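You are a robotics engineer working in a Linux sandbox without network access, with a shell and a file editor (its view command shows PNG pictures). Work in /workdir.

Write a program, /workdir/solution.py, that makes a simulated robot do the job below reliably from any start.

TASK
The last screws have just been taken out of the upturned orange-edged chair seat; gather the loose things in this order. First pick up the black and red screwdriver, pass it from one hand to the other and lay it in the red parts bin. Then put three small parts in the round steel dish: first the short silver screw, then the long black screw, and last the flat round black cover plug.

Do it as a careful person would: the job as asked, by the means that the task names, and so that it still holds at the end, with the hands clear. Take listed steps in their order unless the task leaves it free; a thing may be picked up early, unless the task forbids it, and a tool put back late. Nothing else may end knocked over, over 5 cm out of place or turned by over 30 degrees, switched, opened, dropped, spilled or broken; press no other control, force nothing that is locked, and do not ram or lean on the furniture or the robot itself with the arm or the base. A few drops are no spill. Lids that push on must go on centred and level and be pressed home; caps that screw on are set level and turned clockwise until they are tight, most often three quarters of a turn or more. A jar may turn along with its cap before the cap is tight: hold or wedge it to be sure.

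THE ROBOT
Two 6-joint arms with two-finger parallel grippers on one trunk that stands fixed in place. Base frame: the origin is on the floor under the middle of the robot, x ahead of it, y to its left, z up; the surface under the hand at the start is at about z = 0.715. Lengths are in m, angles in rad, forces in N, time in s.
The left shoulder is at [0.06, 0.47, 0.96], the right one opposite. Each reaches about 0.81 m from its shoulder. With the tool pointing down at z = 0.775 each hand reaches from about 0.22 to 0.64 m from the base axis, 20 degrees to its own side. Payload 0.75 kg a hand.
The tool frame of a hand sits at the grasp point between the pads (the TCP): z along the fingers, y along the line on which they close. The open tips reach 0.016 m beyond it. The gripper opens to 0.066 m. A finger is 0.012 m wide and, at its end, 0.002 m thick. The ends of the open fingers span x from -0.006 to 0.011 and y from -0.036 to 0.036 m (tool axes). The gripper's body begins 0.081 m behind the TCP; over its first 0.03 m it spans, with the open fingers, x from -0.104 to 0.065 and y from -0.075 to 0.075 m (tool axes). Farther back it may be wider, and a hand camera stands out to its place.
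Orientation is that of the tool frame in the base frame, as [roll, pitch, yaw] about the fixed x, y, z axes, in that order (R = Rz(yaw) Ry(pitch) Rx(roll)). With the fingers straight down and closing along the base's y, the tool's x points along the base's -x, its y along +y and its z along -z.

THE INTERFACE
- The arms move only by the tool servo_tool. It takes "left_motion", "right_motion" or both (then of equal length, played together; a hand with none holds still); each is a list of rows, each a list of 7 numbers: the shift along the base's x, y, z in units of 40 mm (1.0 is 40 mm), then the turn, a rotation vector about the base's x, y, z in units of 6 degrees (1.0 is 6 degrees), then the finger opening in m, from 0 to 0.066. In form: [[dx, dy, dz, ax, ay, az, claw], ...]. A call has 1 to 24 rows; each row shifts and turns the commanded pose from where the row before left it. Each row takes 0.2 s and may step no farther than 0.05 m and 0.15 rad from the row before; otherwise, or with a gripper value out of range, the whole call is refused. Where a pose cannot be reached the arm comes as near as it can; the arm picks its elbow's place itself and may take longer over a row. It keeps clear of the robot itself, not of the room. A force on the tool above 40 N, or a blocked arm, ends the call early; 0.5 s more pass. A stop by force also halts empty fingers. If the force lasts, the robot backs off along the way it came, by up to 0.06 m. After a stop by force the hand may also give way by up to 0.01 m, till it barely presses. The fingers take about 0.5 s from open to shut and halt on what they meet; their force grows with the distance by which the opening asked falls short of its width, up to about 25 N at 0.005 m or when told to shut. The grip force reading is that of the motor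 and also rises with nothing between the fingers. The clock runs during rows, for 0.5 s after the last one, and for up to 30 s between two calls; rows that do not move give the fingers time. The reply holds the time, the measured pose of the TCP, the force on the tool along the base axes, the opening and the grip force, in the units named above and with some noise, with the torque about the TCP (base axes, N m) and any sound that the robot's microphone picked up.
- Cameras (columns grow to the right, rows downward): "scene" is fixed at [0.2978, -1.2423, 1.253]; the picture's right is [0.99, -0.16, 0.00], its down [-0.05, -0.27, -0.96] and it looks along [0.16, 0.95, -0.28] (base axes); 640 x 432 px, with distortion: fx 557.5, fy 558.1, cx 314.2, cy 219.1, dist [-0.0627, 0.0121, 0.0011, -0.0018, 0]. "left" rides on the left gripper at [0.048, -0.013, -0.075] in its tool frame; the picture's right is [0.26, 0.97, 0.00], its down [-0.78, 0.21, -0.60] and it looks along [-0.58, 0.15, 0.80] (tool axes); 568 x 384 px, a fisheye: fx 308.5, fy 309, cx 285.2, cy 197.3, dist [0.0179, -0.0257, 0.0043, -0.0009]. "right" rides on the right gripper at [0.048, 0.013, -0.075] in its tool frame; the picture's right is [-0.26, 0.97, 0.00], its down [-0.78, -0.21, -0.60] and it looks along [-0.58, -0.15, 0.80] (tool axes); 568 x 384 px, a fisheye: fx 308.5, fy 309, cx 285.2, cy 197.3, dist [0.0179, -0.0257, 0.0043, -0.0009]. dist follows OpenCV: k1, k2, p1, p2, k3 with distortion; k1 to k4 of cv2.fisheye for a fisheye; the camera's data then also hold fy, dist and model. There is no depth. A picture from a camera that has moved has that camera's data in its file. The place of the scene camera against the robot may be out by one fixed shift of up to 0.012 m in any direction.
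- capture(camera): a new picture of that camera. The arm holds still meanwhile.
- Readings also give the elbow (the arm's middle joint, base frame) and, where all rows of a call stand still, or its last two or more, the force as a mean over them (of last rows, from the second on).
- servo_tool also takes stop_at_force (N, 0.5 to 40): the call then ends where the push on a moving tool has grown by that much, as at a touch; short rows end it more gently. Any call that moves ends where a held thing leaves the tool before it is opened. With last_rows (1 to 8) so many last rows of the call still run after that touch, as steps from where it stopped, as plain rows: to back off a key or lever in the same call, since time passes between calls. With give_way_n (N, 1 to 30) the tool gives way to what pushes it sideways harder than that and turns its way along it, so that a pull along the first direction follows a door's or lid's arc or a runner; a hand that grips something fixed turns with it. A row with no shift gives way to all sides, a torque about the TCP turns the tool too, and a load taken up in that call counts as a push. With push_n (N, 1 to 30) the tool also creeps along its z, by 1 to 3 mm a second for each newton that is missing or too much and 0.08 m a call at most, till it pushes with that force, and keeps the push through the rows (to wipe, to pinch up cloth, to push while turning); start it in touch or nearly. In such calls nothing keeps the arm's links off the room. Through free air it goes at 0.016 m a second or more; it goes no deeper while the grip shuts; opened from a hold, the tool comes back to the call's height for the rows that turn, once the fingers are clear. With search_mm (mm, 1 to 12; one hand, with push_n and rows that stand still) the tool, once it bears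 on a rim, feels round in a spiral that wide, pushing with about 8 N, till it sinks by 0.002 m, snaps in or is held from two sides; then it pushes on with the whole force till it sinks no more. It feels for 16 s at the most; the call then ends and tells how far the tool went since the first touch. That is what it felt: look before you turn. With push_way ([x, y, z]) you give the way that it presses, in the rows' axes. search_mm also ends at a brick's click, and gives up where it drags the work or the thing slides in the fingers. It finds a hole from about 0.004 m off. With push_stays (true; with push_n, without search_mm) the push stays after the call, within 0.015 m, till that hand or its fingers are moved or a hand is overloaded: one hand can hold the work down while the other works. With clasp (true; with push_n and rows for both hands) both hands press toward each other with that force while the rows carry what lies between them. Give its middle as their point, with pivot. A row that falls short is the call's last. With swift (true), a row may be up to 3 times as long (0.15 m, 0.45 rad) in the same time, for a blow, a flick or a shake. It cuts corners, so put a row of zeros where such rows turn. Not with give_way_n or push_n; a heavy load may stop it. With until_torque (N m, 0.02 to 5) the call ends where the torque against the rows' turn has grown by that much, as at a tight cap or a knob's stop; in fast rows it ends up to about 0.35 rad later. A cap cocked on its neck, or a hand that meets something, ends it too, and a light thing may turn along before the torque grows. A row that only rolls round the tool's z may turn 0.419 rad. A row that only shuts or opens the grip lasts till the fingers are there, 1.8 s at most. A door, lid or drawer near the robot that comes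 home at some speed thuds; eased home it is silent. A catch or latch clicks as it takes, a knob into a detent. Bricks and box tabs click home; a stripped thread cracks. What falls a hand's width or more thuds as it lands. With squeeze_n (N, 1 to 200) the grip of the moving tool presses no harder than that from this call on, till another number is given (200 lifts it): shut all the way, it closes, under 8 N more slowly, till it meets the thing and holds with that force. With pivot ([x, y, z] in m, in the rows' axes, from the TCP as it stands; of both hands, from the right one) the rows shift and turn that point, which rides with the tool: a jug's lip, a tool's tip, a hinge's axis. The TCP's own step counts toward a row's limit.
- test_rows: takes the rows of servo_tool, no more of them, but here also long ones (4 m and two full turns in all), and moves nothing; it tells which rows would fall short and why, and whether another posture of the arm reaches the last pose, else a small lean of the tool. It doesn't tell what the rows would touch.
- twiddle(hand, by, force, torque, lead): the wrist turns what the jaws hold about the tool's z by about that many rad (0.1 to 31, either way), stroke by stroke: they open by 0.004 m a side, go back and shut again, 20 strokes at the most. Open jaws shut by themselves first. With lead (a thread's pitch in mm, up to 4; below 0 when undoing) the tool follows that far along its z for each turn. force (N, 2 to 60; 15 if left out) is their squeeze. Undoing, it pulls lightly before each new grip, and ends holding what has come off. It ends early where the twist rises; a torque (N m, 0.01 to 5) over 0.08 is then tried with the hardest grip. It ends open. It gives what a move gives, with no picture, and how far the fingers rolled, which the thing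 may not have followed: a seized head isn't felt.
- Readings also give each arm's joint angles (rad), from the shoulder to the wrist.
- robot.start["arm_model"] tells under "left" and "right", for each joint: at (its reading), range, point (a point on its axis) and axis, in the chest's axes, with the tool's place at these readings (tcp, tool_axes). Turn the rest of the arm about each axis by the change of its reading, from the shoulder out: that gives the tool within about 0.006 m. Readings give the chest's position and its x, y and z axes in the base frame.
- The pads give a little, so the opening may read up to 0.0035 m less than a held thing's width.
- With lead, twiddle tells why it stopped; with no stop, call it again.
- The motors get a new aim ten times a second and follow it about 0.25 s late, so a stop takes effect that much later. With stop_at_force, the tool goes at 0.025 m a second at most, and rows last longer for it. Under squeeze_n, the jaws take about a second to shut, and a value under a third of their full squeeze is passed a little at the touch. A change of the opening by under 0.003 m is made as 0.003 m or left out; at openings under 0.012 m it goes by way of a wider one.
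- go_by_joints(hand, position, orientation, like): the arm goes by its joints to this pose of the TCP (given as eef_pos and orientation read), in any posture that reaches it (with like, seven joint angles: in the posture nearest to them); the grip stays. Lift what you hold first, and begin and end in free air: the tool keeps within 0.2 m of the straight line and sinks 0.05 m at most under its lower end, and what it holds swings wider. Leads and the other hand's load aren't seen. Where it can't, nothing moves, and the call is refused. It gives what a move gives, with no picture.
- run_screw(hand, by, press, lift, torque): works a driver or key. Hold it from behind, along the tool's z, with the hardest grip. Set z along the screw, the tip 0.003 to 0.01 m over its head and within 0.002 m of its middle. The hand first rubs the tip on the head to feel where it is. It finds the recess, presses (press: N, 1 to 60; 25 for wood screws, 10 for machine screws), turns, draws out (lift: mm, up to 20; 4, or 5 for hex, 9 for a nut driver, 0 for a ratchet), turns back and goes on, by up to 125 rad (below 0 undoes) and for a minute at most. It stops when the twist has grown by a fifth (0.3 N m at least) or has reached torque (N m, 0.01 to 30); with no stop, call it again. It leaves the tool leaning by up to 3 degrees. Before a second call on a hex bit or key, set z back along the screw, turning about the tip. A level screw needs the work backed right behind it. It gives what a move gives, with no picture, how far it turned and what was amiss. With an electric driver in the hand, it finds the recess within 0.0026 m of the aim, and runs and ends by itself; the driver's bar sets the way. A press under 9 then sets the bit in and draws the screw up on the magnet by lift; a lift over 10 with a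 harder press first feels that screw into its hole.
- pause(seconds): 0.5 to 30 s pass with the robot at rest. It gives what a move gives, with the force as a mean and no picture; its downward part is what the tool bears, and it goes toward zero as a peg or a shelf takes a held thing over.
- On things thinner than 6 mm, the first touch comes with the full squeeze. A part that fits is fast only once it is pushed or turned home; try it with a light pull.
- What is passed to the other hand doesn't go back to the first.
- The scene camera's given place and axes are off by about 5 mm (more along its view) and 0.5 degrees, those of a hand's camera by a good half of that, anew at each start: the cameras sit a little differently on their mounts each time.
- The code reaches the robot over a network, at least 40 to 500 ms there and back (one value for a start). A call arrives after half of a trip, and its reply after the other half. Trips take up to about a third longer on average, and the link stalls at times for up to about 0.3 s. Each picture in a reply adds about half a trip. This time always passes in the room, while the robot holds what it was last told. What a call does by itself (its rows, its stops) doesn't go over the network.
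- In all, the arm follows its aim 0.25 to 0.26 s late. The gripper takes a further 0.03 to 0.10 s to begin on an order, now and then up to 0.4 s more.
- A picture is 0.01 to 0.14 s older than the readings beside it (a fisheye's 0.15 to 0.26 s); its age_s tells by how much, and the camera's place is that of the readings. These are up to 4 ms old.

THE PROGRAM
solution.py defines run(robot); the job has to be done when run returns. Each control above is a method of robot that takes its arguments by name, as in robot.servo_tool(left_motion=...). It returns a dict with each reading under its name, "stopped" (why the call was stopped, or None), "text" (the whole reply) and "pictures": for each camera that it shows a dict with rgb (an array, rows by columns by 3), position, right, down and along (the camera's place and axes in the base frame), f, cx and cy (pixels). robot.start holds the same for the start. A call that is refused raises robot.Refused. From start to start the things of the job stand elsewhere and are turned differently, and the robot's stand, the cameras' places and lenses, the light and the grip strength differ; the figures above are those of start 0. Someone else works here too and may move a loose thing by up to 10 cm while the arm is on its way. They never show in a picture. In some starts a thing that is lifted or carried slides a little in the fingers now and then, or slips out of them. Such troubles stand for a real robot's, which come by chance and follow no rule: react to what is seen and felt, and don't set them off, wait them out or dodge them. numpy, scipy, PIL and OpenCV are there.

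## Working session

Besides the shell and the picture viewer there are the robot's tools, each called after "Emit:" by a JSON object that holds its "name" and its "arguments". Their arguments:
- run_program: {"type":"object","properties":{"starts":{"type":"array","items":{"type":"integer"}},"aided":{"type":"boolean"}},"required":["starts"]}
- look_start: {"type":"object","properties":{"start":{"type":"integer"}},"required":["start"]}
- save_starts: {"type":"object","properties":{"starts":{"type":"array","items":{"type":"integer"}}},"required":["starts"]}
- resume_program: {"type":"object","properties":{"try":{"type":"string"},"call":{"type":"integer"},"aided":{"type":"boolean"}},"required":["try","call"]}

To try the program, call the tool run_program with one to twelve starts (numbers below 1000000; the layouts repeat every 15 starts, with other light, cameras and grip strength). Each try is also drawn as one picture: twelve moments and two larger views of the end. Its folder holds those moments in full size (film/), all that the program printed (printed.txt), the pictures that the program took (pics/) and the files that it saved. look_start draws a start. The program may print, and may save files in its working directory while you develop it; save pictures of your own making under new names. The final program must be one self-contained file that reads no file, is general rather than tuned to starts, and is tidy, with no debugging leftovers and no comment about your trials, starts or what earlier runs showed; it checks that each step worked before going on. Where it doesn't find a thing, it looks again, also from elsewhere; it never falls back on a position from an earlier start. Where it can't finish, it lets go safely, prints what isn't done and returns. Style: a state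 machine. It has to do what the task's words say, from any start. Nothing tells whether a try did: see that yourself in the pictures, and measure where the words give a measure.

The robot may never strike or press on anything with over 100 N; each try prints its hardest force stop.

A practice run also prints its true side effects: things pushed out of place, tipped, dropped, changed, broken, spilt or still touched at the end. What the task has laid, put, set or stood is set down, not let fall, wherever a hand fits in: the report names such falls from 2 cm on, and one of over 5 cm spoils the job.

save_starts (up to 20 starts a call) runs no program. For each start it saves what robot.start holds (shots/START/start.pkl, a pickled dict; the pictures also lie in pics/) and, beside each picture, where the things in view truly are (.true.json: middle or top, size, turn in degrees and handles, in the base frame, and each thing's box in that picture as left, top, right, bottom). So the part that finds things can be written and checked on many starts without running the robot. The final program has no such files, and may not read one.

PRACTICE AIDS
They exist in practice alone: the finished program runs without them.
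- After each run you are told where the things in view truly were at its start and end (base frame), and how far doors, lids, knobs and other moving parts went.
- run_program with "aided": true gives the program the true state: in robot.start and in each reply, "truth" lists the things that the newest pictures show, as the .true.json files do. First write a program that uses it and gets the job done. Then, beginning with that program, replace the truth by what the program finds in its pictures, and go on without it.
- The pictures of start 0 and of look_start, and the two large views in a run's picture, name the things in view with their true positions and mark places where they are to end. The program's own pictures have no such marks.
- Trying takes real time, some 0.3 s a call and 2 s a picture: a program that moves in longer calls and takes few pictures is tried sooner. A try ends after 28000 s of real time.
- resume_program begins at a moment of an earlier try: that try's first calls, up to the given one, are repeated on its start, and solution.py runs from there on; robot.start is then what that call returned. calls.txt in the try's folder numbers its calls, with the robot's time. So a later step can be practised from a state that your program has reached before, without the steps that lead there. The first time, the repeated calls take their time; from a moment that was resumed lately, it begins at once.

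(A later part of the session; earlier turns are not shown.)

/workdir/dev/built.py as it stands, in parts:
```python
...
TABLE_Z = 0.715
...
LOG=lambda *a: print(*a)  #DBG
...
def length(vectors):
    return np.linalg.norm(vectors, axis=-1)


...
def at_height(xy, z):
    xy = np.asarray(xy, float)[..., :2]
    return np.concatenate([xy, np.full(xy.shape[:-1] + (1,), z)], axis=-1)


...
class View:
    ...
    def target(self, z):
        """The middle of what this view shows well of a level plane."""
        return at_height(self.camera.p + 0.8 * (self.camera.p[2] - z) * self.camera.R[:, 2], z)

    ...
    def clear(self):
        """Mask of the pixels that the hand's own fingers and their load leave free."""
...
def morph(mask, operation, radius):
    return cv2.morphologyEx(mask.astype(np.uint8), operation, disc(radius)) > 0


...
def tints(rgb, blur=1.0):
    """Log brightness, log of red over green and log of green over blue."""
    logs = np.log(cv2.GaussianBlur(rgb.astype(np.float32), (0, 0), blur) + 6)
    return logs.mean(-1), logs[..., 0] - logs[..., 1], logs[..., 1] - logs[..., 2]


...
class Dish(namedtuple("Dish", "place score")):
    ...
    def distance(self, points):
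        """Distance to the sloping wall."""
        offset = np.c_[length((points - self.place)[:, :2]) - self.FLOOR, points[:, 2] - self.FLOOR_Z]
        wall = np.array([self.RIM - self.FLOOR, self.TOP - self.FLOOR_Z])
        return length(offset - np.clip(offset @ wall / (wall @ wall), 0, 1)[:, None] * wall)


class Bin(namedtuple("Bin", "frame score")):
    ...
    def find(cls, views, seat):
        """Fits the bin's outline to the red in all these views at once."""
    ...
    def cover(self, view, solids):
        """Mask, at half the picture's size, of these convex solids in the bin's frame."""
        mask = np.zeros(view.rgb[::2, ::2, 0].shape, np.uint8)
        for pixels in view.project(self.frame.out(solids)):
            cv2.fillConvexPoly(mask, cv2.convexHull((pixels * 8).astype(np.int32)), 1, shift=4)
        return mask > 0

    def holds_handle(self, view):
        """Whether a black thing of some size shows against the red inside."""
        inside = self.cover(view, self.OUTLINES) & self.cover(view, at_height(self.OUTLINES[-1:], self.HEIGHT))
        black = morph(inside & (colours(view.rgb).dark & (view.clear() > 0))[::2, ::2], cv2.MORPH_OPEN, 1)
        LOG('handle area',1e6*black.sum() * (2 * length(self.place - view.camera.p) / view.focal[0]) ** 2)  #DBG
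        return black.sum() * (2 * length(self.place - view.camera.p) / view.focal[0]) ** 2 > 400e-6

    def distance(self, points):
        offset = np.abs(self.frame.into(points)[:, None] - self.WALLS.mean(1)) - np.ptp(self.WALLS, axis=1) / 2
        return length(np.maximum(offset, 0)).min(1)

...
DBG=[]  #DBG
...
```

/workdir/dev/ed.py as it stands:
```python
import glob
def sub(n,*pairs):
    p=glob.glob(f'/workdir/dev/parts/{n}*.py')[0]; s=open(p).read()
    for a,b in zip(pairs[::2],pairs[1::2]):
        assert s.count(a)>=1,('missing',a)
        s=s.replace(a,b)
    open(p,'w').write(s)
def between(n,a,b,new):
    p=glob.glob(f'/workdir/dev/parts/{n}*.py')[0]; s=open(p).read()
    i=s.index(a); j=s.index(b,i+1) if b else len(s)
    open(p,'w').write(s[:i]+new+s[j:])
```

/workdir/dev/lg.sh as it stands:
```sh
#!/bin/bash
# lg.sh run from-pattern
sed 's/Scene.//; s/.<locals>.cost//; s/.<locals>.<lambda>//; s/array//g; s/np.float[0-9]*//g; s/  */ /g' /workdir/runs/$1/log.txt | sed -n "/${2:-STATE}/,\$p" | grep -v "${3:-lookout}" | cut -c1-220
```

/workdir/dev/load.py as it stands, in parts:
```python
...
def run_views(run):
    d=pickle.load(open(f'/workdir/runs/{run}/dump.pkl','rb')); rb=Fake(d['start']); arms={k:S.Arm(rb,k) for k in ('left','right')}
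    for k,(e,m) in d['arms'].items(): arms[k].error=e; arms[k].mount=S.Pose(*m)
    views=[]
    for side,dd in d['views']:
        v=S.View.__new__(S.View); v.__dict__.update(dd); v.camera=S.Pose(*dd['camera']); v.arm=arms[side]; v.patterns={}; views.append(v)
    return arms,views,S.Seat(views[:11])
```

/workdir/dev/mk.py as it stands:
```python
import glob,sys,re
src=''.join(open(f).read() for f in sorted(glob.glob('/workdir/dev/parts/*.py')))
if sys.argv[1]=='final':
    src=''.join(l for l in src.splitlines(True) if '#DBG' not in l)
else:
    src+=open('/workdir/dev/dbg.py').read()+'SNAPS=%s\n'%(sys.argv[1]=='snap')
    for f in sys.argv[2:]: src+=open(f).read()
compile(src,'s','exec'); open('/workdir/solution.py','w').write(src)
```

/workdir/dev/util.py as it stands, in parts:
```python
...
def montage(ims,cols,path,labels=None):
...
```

Emit:
{"name": "run_program", "arguments": {"starts": [0,4,5,6,7,8]}}

```text
start 0: the program ran to its end; ended at 469 s after 153 calls; force stops 0; side effects: none; picture: runs/018_start0/film.png
truly, at the start (base frame, m): cross-head screwdriver middle [0.61, 0.218, 0.808], turned -172.0 degrees; parts bin middle [0.678, -0.238, 0.777], turned -153.0 degrees; short screw middle [0.444, 0.15, 0.802], turned -90.0 degrees; parts dish middle [0.358, -0.21, 0.727], turned 178.0 degrees; long screw middle [0.463, 0.03, 0.8], turned -90.0 degrees; cover plug middle [0.323, -0.032, 0.719], turned -94.0 degrees; front left wheel pair middle [0.45, 0.868, 0.964], turned to 0.0 degrees (shut 0.0, open 360.0); castor middle [0.473, 0.884, 0.965], turned -70.0 degrees; front right wheel pair middle [0.366, 0.982, 0.964], turned to 0.0 degrees (shut 0.0, open 360.0); castor middle [0.393, 0.975, 0.965], turned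 -120.0 degrees; washer middle [0.344, -0.3, 0.716], turned -90.0 degrees; front right castor hole middle [0.687, 0.853, 0.981], turned to 0.0 degrees (shut 0.0, open 360.0)
truly, at the end (base frame, m): cross-head screwdriver middle [0.687, -0.186, 0.806], turned 27.0 degrees; parts bin middle [0.678, -0.238, 0.778], turned -153.0 degrees; short screw middle [0.376, -0.202, 0.724], turned -132.0 degrees; parts dish middle [0.358, -0.21, 0.727], turned 178.0 degrees; long screw middle [0.352, -0.221, 0.724], turned -89.0 degrees; cover plug middle [0.344, -0.195, 0.723], turned -107.0 degrees; front left armrest hole middle [0.402, 0.266, 0.787], slid to -0.0 (shut 0.0, open 0.0); washer middle [0.344, -0.3, 0.716], turned -90.0 degrees; front left plate hole middle [0.492, 0.228, 0.787], slid to -0.0 (shut 0.0, open 0.0)
truly, parts that move: front left wheel pair turns from 0 (shut) to 360 (open) degrees: 0 at the start, 0 to 0 on the way, 0 at the end; front right wheel pair turns from 0 (shut) to 360 (open) degrees: 0 at the start, 0 to 0 on the way, 0 at the end; front right castor hole turns from 0 (shut) to 360 (open) degrees: 0 at the start, 0 to 0 on the way, 0 at the end; front left armrest hole slides from 0 (shut) to 0 (open) mm: -0 at the start, -0 to -0 on the way, -0 at the end; front right plate hole slides from 0 (shut) to 0 (open) mm: -0 at the start, -0 to -0 on the way, -0 at the end; front right armrest hole slides from 0 (shut) to 0 (open) mm: -0 at the start, -0 to -0 on the way, -0 at the end; back right armrest hole slides from 0 (shut) to 0 (open) mm: -0 at the start, -0 to -0 on the way, -0 at the end; front left plate hole slides from 0 (shut) to 0 (open) mm: -0 at the start, -0 to -0 on the way, -0 at the end
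All put away.

start 4: the program ran to its end; ended at 413 s after 142 calls; force stops 0; side effects: none; picture: runs/018_start4/film.png
truly, at the start (base frame, m): cross-head screwdriver middle [0.566, 0.166, 0.808], turned -172.0 degrees; parts bin middle [0.682, -0.322, 0.777], turned -170.0 degrees; short screw middle [0.4, 0.098, 0.802], turned -90.0 degrees; parts dish middle [0.381, -0.247, 0.727], turned -60.0 degrees; long screw middle [0.419, -0.022, 0.8], turned -90.0 degrees; cover plug middle [0.256, -0.055, 0.719], turned -134.0 degrees; front left wheel pair middle [0.35, 0.868, 0.964], turned to 0.0 degrees (shut 0.0, open 360.0); castor middle [0.373, 0.884, 0.965], turned -70.0 degrees; front right castor hole middle [0.587, 0.853, 0.981], turned to 0.0 degrees (shut 0.0, open 360.0); castor middle [0.293, 0.975, 0.965], turned -120.0 degrees; front right wheel pair middle [0.266, 0.982, 0.964], turned to 0.0 degrees (shut 0.0, open 360.0); washer middle [0.3, -0.352, 0.716], turned -90.0 degrees
truly, at the end (base frame, m): cross-head screwdriver middle [0.718, -0.32, 0.809], turned 10.0 degrees; parts bin middle [0.682, -0.322, 0.778], turned -171.0 degrees; short screw middle [0.362, -0.264, 0.724], turned -96.0 degrees; parts dish middle [0.381, -0.247, 0.727], turned -60.0 degrees; long screw middle [0.388, -0.243, 0.724], turned 126.0 degrees; cover plug middle [0.361, -0.233, 0.723], turned 176.0 degrees; washer middle [0.3, -0.352, 0.716], turned -90.0 degrees; front left wheel pair middle [0.35, 0.868, 0.964], turned to 0.0 degrees (shut 0.0, open 360.0); castor middle [0.373, 0.884, 0.965], turned -70.0 degrees; seat plate middle [0.595, -0.685, 0.746], turned -90.0 degrees; tilt tension knob middle [0.647, -0.685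, 0.764], turned to 0.0 degrees (shut 0.0, open 720.0)
truly, parts that move: front left wheel pair turns from 0 (shut) to 360 (open) degrees: 0 at the start, 0 to 0 on the way, 0 at the end; front right castor hole turns from 0 (shut) to 360 (open) degrees: 0 at the start, 0 to 0 on the way, 0 at the end; front right wheel pair turns from 0 (shut) to 360 (open) degrees: 0 at the start, 0 to 0 on the way, 0 at the end; front left armrest hole slides from 0 (shut) to 0 (open) mm: -0 at the start, -0 to -0 on the way, -0 at the end; front left plate hole slides from 0 (shut) to 0 (open) mm: -0 at the start, -0 to -0 on the way, -0 at the end; front right plate hole slides from 0 (shut) to 0 (open) mm: -0 at the start, -0 to -0 on the way, -0 at the end; back right armrest hole slides from 0 (shut) to 0 (open) mm: -0 at the start, -0 to -0 on the way, -0 at the end; front right armrest hole slides from 0 (shut) to 0 (open) mm: -0 at the start, -0 to -0 on the way, -0 at the end
All put away.

start 5: the program ran to its end; ended at 508 s after 209 calls; force stops 0; side effects: none; picture: runs/018_start5/film.png
truly, at the start (base frame, m): cross-head screwdriver middle [0.566, 0.157, 0.808], turned -172.0 degrees; parts bin middle [0.691, -0.323, 0.777], turned -39.0 degrees; short screw middle [0.4, 0.089, 0.802], turned -90.0 degrees; parts dish middle [0.345, -0.258, 0.727], turned 138.0 degrees; long screw middle [0.419, -0.031, 0.8], turned -90.0 degrees; cover plug middle [0.282, -0.014, 0.719], turned 44.0 degrees; front right armrest hole middle [0.358, -0.007, 0.787], slid to -0.0 (shut 0.0, open 0.0); washer middle [0.3, -0.361, 0.716], turned -90.0 degrees; chair seat middle [0.584, 0.099, 0.763], turned -90.0 degrees
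truly, at the end (base frame, m): cross-head screwdriver middle [0.667, -0.34, 0.762], turned -142.0 degrees; parts bin middle [0.691, -0.323, 0.778], turned -39.0 degrees; short screw middle [0.4, 0.089, 0.802], turned -90.0 degrees; parts dish middle [0.345, -0.258, 0.727], turned 138.0 degrees; long screw middle [0.419, -0.031, 0.8], turned -90.0 degrees; cover plug middle [0.282, -0.014, 0.719], turned 44.0 degrees; washer middle [0.3, -0.361, 0.716], turned -90.0 degrees; seat plate middle [0.595, -0.685, 0.746], turned -90.0 degrees; tilt tension knob middle [0.647, -0.685, 0.764], turned to 0.0 degrees (shut 0.0, open 720.0)
truly, parts that move: front right armrest hole slides from 0 (shut) to 0 (open) mm: -0 at the start, -0 to -0 on the way, -0 at the end; front left plate hole slides from 0 (shut) to 0 (open) mm: -0 at the start, -0 to -0 on the way, -0 at the end; front left armrest hole slides from 0 (shut) to 0 (open) mm: -0 at the start, -0 to -0 on the way, -0 at the end; front right plate hole slides from 0 (shut) to 0 (open) mm: -0 at the start, -0 to -0 on the way, -0 at the end; back right armrest hole slides from 0 (shut) to 0 (open) mm: -0 at the start, -0 to -0 on the way, -0 at the end; back left armrest hole slides from 0 (shut) to 0 (open) mm: -0 at the start, -0 to -0 on the way, -0 at the end; tilt tension knob turns from 0 (shut) to 720 (open) degrees: 0 at the start, 0 to 0 on the way, 0 at the end; back right plate hole slides from 0 (shut) to 0 (open) mm: -0 at the start, -0 to -0 on the way, -0 at the end
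check_driver: the screwdriver is not in the bin
find_driver: the screwdriver is not in sight
find_driver: the screwdriver is not in sight
find_driver: the screwdriver is not in sight
Not put away: screwdriver, short silver screw, long black screw, cover plug

start 6: the program ran to its end; ended at 676 s after 231 calls; force stops 0; side effects: none; picture: runs/018_start6/film.png
truly, at the start (base frame, m): cross-head screwdriver middle [0.716, 0.268, 0.808], turned -172.0 degrees; parts bin middle [0.713, -0.304, 0.777], turned -89.0 degrees; short screw middle [0.55, 0.2, 0.802], turned -90.0 degrees; parts dish middle [0.467, -0.162, 0.727], turned 168.0 degrees; long screw middle [0.569, 0.08, 0.8], turned -90.0 degrees; cover plug middle [0.313, -0.102, 0.719], turned 15.0 degrees; front left wheel pair middle [0.4, 0.918, 0.964], turned to 0.0 degrees (shut 0.0, open 360.0); castor middle [0.423, 0.934, 0.965], turned -70.0 degrees; castor middle [0.343, 1.025, 0.965], turned -120.0 degrees; front right wheel pair middle [0.316, 1.032, 0.964], turned to 0.0 degrees (shut 0.0, open 360.0); front right castor hole middle [0.637, 0.903, 0.981], turned to 0.0 degrees (shut 0.0, open 360.0); washer middle [0.45, -0.25, 0.716], turned -90.0 degrees
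truly, at the end (base frame, m): cross-head screwdriver middle [0.681, -0.299, 0.762], turned 169.0 degrees; parts bin middle [0.713, -0.304, 0.778], turned -89.0 degrees; short screw middle [0.55, 0.2, 0.802], turned -90.0 degrees; parts dish middle [0.467, -0.162, 0.727], turned 168.0 degrees; long screw middle [0.569, 0.08, 0.8], turned -90.0 degrees; cover plug middle [0.313, -0.102, 0.719], turned 15.0 degrees; washer middle [0.45, -0.25, 0.716], turned -90.0 degrees; seat plate middle [0.645, -0.635, 0.746], turned -90.0 degrees
truly, parts that move: front left wheel pair turns from 0 (shut) to 360 (open) degrees: 0 at the start, 0 to 0 on the way, 0 at the end; front right wheel pair turns from 0 (shut) to 360 (open) degrees: 0 at the start, 0 to 0 on the way, 0 at the end; front right castor hole turns from 0 (shut) to 360 (open) degrees: 0 at the start, 0 to 0 on the way, 0 at the end; front right armrest hole slides from 0 (shut) to 0 (open) mm: -0 at the start, -0.1 to -0 on the way, -0.1 at the end; front left armrest hole slides from 0 (shut) to 0 (open) mm: -0 at the start, -0.1 to -0 on the way, -0.1 at the end; tilt tension knob turns from 0 (shut) to 720 (open) degrees: 0 at the start, 0 to 0 on the way, 0 at the end; front left plate hole slides from 0 (shut) to 0 (open) mm: -0 at the start, -0.1 to -0 on the way, -0.1 at the end; front right plate hole slides from 0 (shut) to 0 (open) mm: -0 at the start, -0.1 to -0 on the way, -0.1 at the end
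check_driver: the screwdriver is not in the bin
find_driver: the screwdriver is not in sight
find_driver: the screwdriver is not in sight
find_driver: the screwdriver is not in sight
Not put away: screwdriver, short silver screw, long black screw, cover plug

start 7: the program ran to its end; ended at 452 s after 153 calls; force stops 0; side effects: none; picture: runs/018_start7/film.png
truly, at the start (base frame, m): cross-head screwdriver middle [0.58, 0.268, 0.808], turned -172.0 degrees; parts bin middle [0.625, -0.233, 0.777], turned -129.0 degrees; short screw middle [0.414, 0.2, 0.802], turned -90.0 degrees; parts dish middle [0.371, -0.132, 0.727], turned 90.0 degrees; long screw middle [0.433, 0.08, 0.8], turned -90.0 degrees; cover plug middle [0.251, -0.043, 0.719], turned 78.0 degrees; chair seat middle [0.598, 0.21, 0.763], turned -90.0 degrees; washer middle [0.314, -0.25, 0.716], turned -90.0 degrees
truly, at the end (base frame, m): cross-head screwdriver middle [0.656, -0.25, 0.792], turned -36.0 degrees; parts bin middle [0.625, -0.233, 0.778], turned -129.0 degrees; short screw middle [0.369, -0.157, 0.724], turned -75.0 degrees; parts dish middle [0.37, -0.134, 0.727], turned 90.0 degrees; long screw middle [0.398, -0.125, 0.724], turned -27.0 degrees; cover plug middle [0.36, -0.118, 0.723], turned 76.0 degrees; washer middle [0.314, -0.25, 0.716], turned -90.0 degrees; seat plate middle [0.645, -0.635, 0.746], turned -90.0 degrees; chair seat middle [0.598, 0.21, 0.763], turned -90.0 degrees
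truly, parts that move: front right plate hole slides from 0 (shut) to 0 (open) mm: -0 at the start, -0 to -0 on the way, -0 at the end; front left armrest hole slides from 0 (shut) to 0 (open) mm: -0 at the start, -0 to -0 on the way, -0 at the end; back right armrest hole slides from 0 (shut) to 0 (open) mm: -0 at the start, -0 to -0 on the way, -0 at the end; front right armrest hole slides from 0 (shut) to 0 (open) mm: -0 at the start, -0 to -0 on the way, -0 at the end; front left plate hole slides from 0 (shut) to 0 (open) mm: -0 at the start, -0 to -0 on the way, -0 at the end; back left armrest hole slides from 0 (shut) to 0 (open) mm: -0 at the start, -0 to -0 on the way, -0 at the end; tilt tension knob turns from 0 (shut) to 720 (open) degrees: 0 at the start, 0 to 0 on the way, 0 at the end; back right plate hole slides from 0 (shut) to 0 (open) mm: -0 at the start, -0 to -0 on the way, -0 at the end
All put away.

start 8: the program ran to its end; ended at 441 s after 160 calls; force stops 0; side effects: none; picture: runs/018_start8/film.png
truly, at the start (base frame, m): cross-head screwdriver middle [0.616, 0.22, 0.808], turned -172.0 degrees; parts bin middle [0.73, -0.208, 0.777], turned -66.0 degrees; short screw middle [0.45, 0.152, 0.802], turned -90.0 degrees; parts dish middle [0.432, -0.198, 0.727], turned -21.0 degrees; long screw middle [0.469, 0.032, 0.8], turned -90.0 degrees; cover plug middle [0.322, -0.221, 0.719], turned 174.0 degrees; front left wheel pair middle [0.4, 0.918, 0.964], turned to 0.0 degrees (shut 0.0, open 360.0); castor middle [0.423, 0.934, 0.965], turned -70.0 degrees; front right castor hole middle [0.637, 0.903, 0.981], turned to 0.0 degrees (shut 0.0, open 360.0); castor middle [0.343, 1.025, 0.965], turned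 -120.0 degrees; front right wheel pair middle [0.316, 1.032, 0.964], turned to 0.0 degrees (shut 0.0, open 360.0); washer middle [0.35, -0.298, 0.716], turned -90.0 degrees
truly, at the end (base frame, m): cross-head screwdriver middle [0.685, -0.26, 0.805], turned -55.0 degrees; parts bin middle [0.73, -0.208, 0.778], turned -66.0 degrees; short screw middle [0.452, -0.207, 0.727], turned -150.0 degrees; parts dish middle [0.432, -0.198, 0.727], turned -21.0 degrees; long screw middle [0.42, -0.176, 0.724], turned -29.0 degrees; cover plug middle [0.423, -0.217, 0.723], turned 166.0 degrees; front left armrest hole middle [0.408, 0.268, 0.787], slid to -0.0 (shut 0.0, open 0.0); washer middle [0.35, -0.298, 0.716], turned -90.0 degrees; front left plate hole middle [0.498, 0.23, 0.787], slid to -0.0 (shut 0.0, open 0.0); seat plate middle [0.645, -0.635, 0.746], turned -90.0 degrees
truly, parts that move: front left wheel pair turns from 0 (shut) to 360 (open) degrees: 0 at the start, 0 to 0 on the way, 0 at the end; front right castor hole turns from 0 (shut) to 360 (open) degrees: 0 at the start, 0 to 0 on the way, 0 at the end; front right wheel pair turns from 0 (shut) to 360 (open) degrees: 0 at the start, 0 to 0 on the way, 0 at the end; front left armrest hole slides from 0 (shut) to 0 (open) mm: -0 at the start, -0 to -0 on the way, -0 at the end; front right plate hole slides from 0 (shut) to 0 (open) mm: -0 at the start, -0 to -0 on the way, -0 at the end; front right armrest hole slides from 0 (shut) to 0 (open) mm: -0 at the start, -0 to -0 on the way, -0 at the end; back right armrest hole slides from 0 (shut) to 0 (open) mm: -0 at the start, -0 to -0 on the way, -0 at the end; front left plate hole slides from 0 (shut) to 0 (open) mm: -0 at the start,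 -0 to -0 on the way, -0 at the end
All put away.
```

```bash
cd /workdir/dev && export OMP_NUM_THREADS=1 && for r in 017_start{1,2,3} 018_start{0,4,5,6,7,8}; do echo "== $r $(./lg.sh $r 'STATE check_driver' 'lookout' | grep 'handle\|] bin' | cut -c1-100 | sed 's/\(\.[0-9][0-9][0-9]\)[0-9]*/\1/g'| tr '\n' ' ')"; done; cat > t24.py <<'E'
from load import *
from built import *
import re
ims=[];lab=[]
for run in sys.argv[1:]:
  arms,views,seat=run_views(run)
  k=max(i for i,v in enumerate(views) if len(v.load)>5)
  for v in views[k+1:k+4]:
    b=Bin.find([v],seat)
    if not b or length((v.target(TABLE_Z)-b.place)[:2])>0.2: continue
    inside = b.cover(v, b.OUTLINES) & b.cover(v, at_height(b.OUTLINES[-1:], b.HEIGHT))
    im=v.rgb.copy(); cs,_=cv2.findContours(cv2.resize(inside.astype(np.uint8),None,fx=2,fy=2),0,1); cv2.drawContours(im,cs,-1,(0,255,0),1)
    ims.append(im); lab.append(run)
montage(ims,3,'m.png',lab)
E
python t24.py 018_start5 018_start6 017_start2 018_start4 018_start8
```

```text
== 017_start1 [62 211] bin (([ 0.764, -0.247, 0.715 ]), (20.982), (0.920)) [62 211] handle area 1034.517 
== 017_start2 [60 201] bin (([ 0.640, -0.268 , 0.715 ]), (-68.427), (0.947)) [60 201] handle area 466.620 
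== 017_start3 [73 243] bin (([ 0.68 , -0.298, 0.715 ]), (30.926), (0.897)) [73 243] handle area 1349.770 
== 018_start0 [61 232] bin (([ 0.679, -0.230, 0.715 ]), (-149.376), (0.919)) [61 232] handle area 1087.888 
== 018_start4 [63 226] bin (([ 0.691, -0.316, 0.715 ]), (-168.340), (0.925)) [63 226] handle area 1201.886 
== 018_start5 [63 209] bin (([ 0.685, -0.323, 0.715 ]), (-39.567), (0.940)) [63 209] handle area 205.349 [65 212] bin (([ 0.690, -0.319, 0.715 ]), (-39.202), (0.932)) [65 212] handle area 113.761 [67 216] bin (([ 0.687 , -0.324, 0.715 ]), (-41.123), (0.921)) [67 216] handle area 87.183 
== 018_start6 [79 277] bin (([ 0.708, -0.308, 0.715 ]), (-89.272), (0.968)) [79 277] handle area 0.0 [81 280] bin (([ 0.708, -0.306 , 0.715 ]), (-87.546), (0.893)) [81 280] handle area 0.0 [83 285] bin (([ 0.707, -0.307, 0.715 ]), (-89.451), (0.971)) [83 285] handle area 0.0 
== 018_start7 [61 220] bin (([ 0.625, -0.231, 0.715 ]), (-128.359), (0.908)) [61 220] handle area 1373.196 
== 018_start8 [72 241] bin (([ 0.737 , -0.207, 0.715 ]), (-65.438), (0.902)) [72 241] handle area 1399.160 
```

View /workdir/dev/m.png

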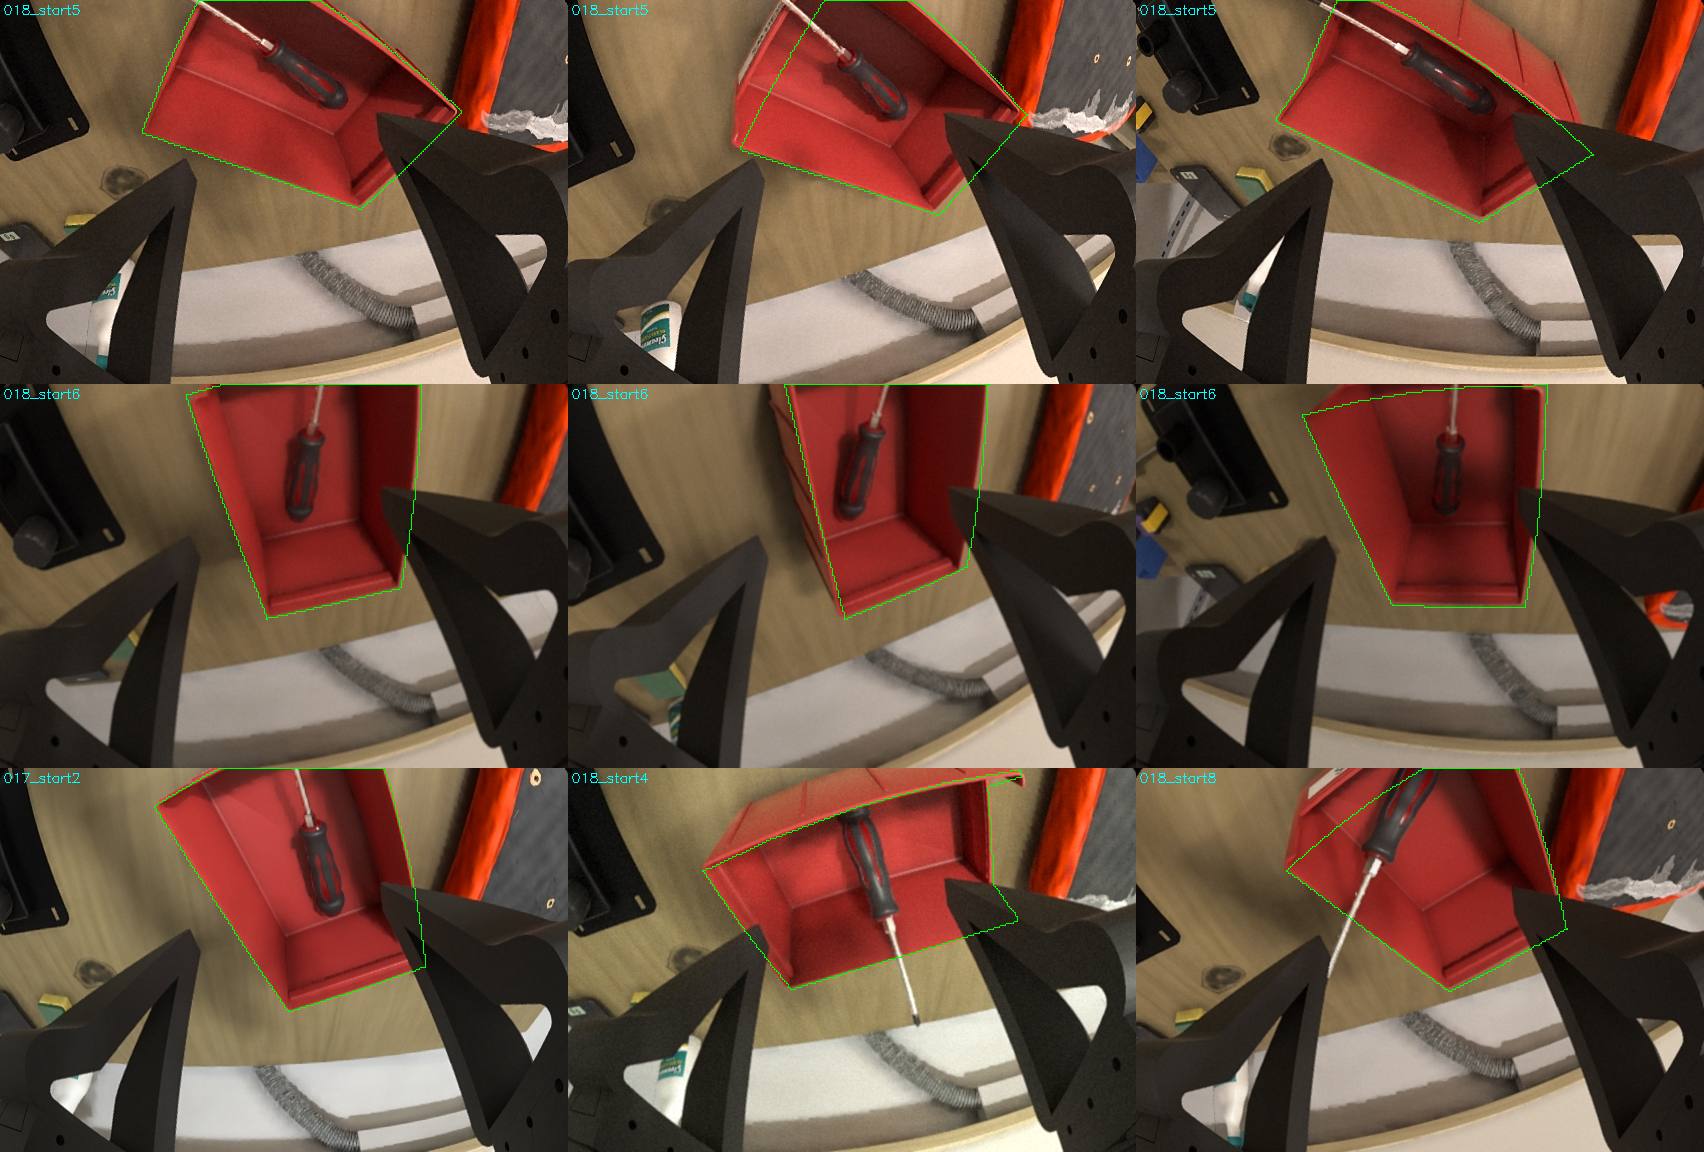

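```bash
cd /workdir/dev && export OMP_NUM_THREADS=1 && python - <<'E'
from ed import *
between('40','    def holds_handle(','    def distance(self, points):\n        offset = np.abs','''    def holds_handle(self, view):
        """Whether a black thing of some size shows against the red inside, which tinges it."""
        inside = self.cover(view, self.OUTLINES) & self.cover(view, at_height(self.OUTLINES[-1:], self.HEIGHT))
        inside = morph(inside & (view.clear()[::2, ::2] > 0), cv2.MORPH_ERODE, 5)
        light, red, yellow = (tint[::2, ::2] for tint in tints(view.rgb))
        black = (red < 0.6 * np.median(red[inside])) & (yellow < 0.2) & (light < np.median(light[inside]) + 0.2)
        area = morph(black & inside, cv2.MORPH_OPEN, 1).sum() * (2 * length(self.place - view.camera.p) / view.focal[0]) ** 2
        LOG('handle area',round(1e6*area))  #DBG
        return area > 500e-6

''')
E
cat > t24.py <<'E'
from load import *
from built import *
for run in sys.argv[1:]:
  arms,views,seat=run_views(run); o=[]
  S.LOG=lambda *a:o.append(a[1])
  k=max(i for i,v in enumerate(views) if len(v.load)>5)
  for i in (0,6,7,k,k+1,k+2,k+3):
    v=views[i]; b=Bin.find([v],seat)
    if i==k+1:o.append('|')
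    if not b or length((v.target(TABLE_Z)-b.place)[:2])>0.2: continue
    b.holds_handle(v)
  print(run,*o)
E
python t24.py 017_start{1,2,3} 018_start{0,4,5,6,7,8} 015_start9
```

```text
017_start1 0 | 1338
017_start2 0 0 | 1880
017_start3 0 0 | 2390
018_start0 0 0 | 1536
018_start4 0 0 | 2013
018_start5 0 0 | 2063 1568 2274
018_start6 0 0 | 1399 1556 999
018_start7 0 0 0 | 1769
018_start8 0 0 | 2177
015_start9 0 0 0 | 2365
```

```bash
cd /workdir/dev && python mk.py log
```

```text
(no output)
```

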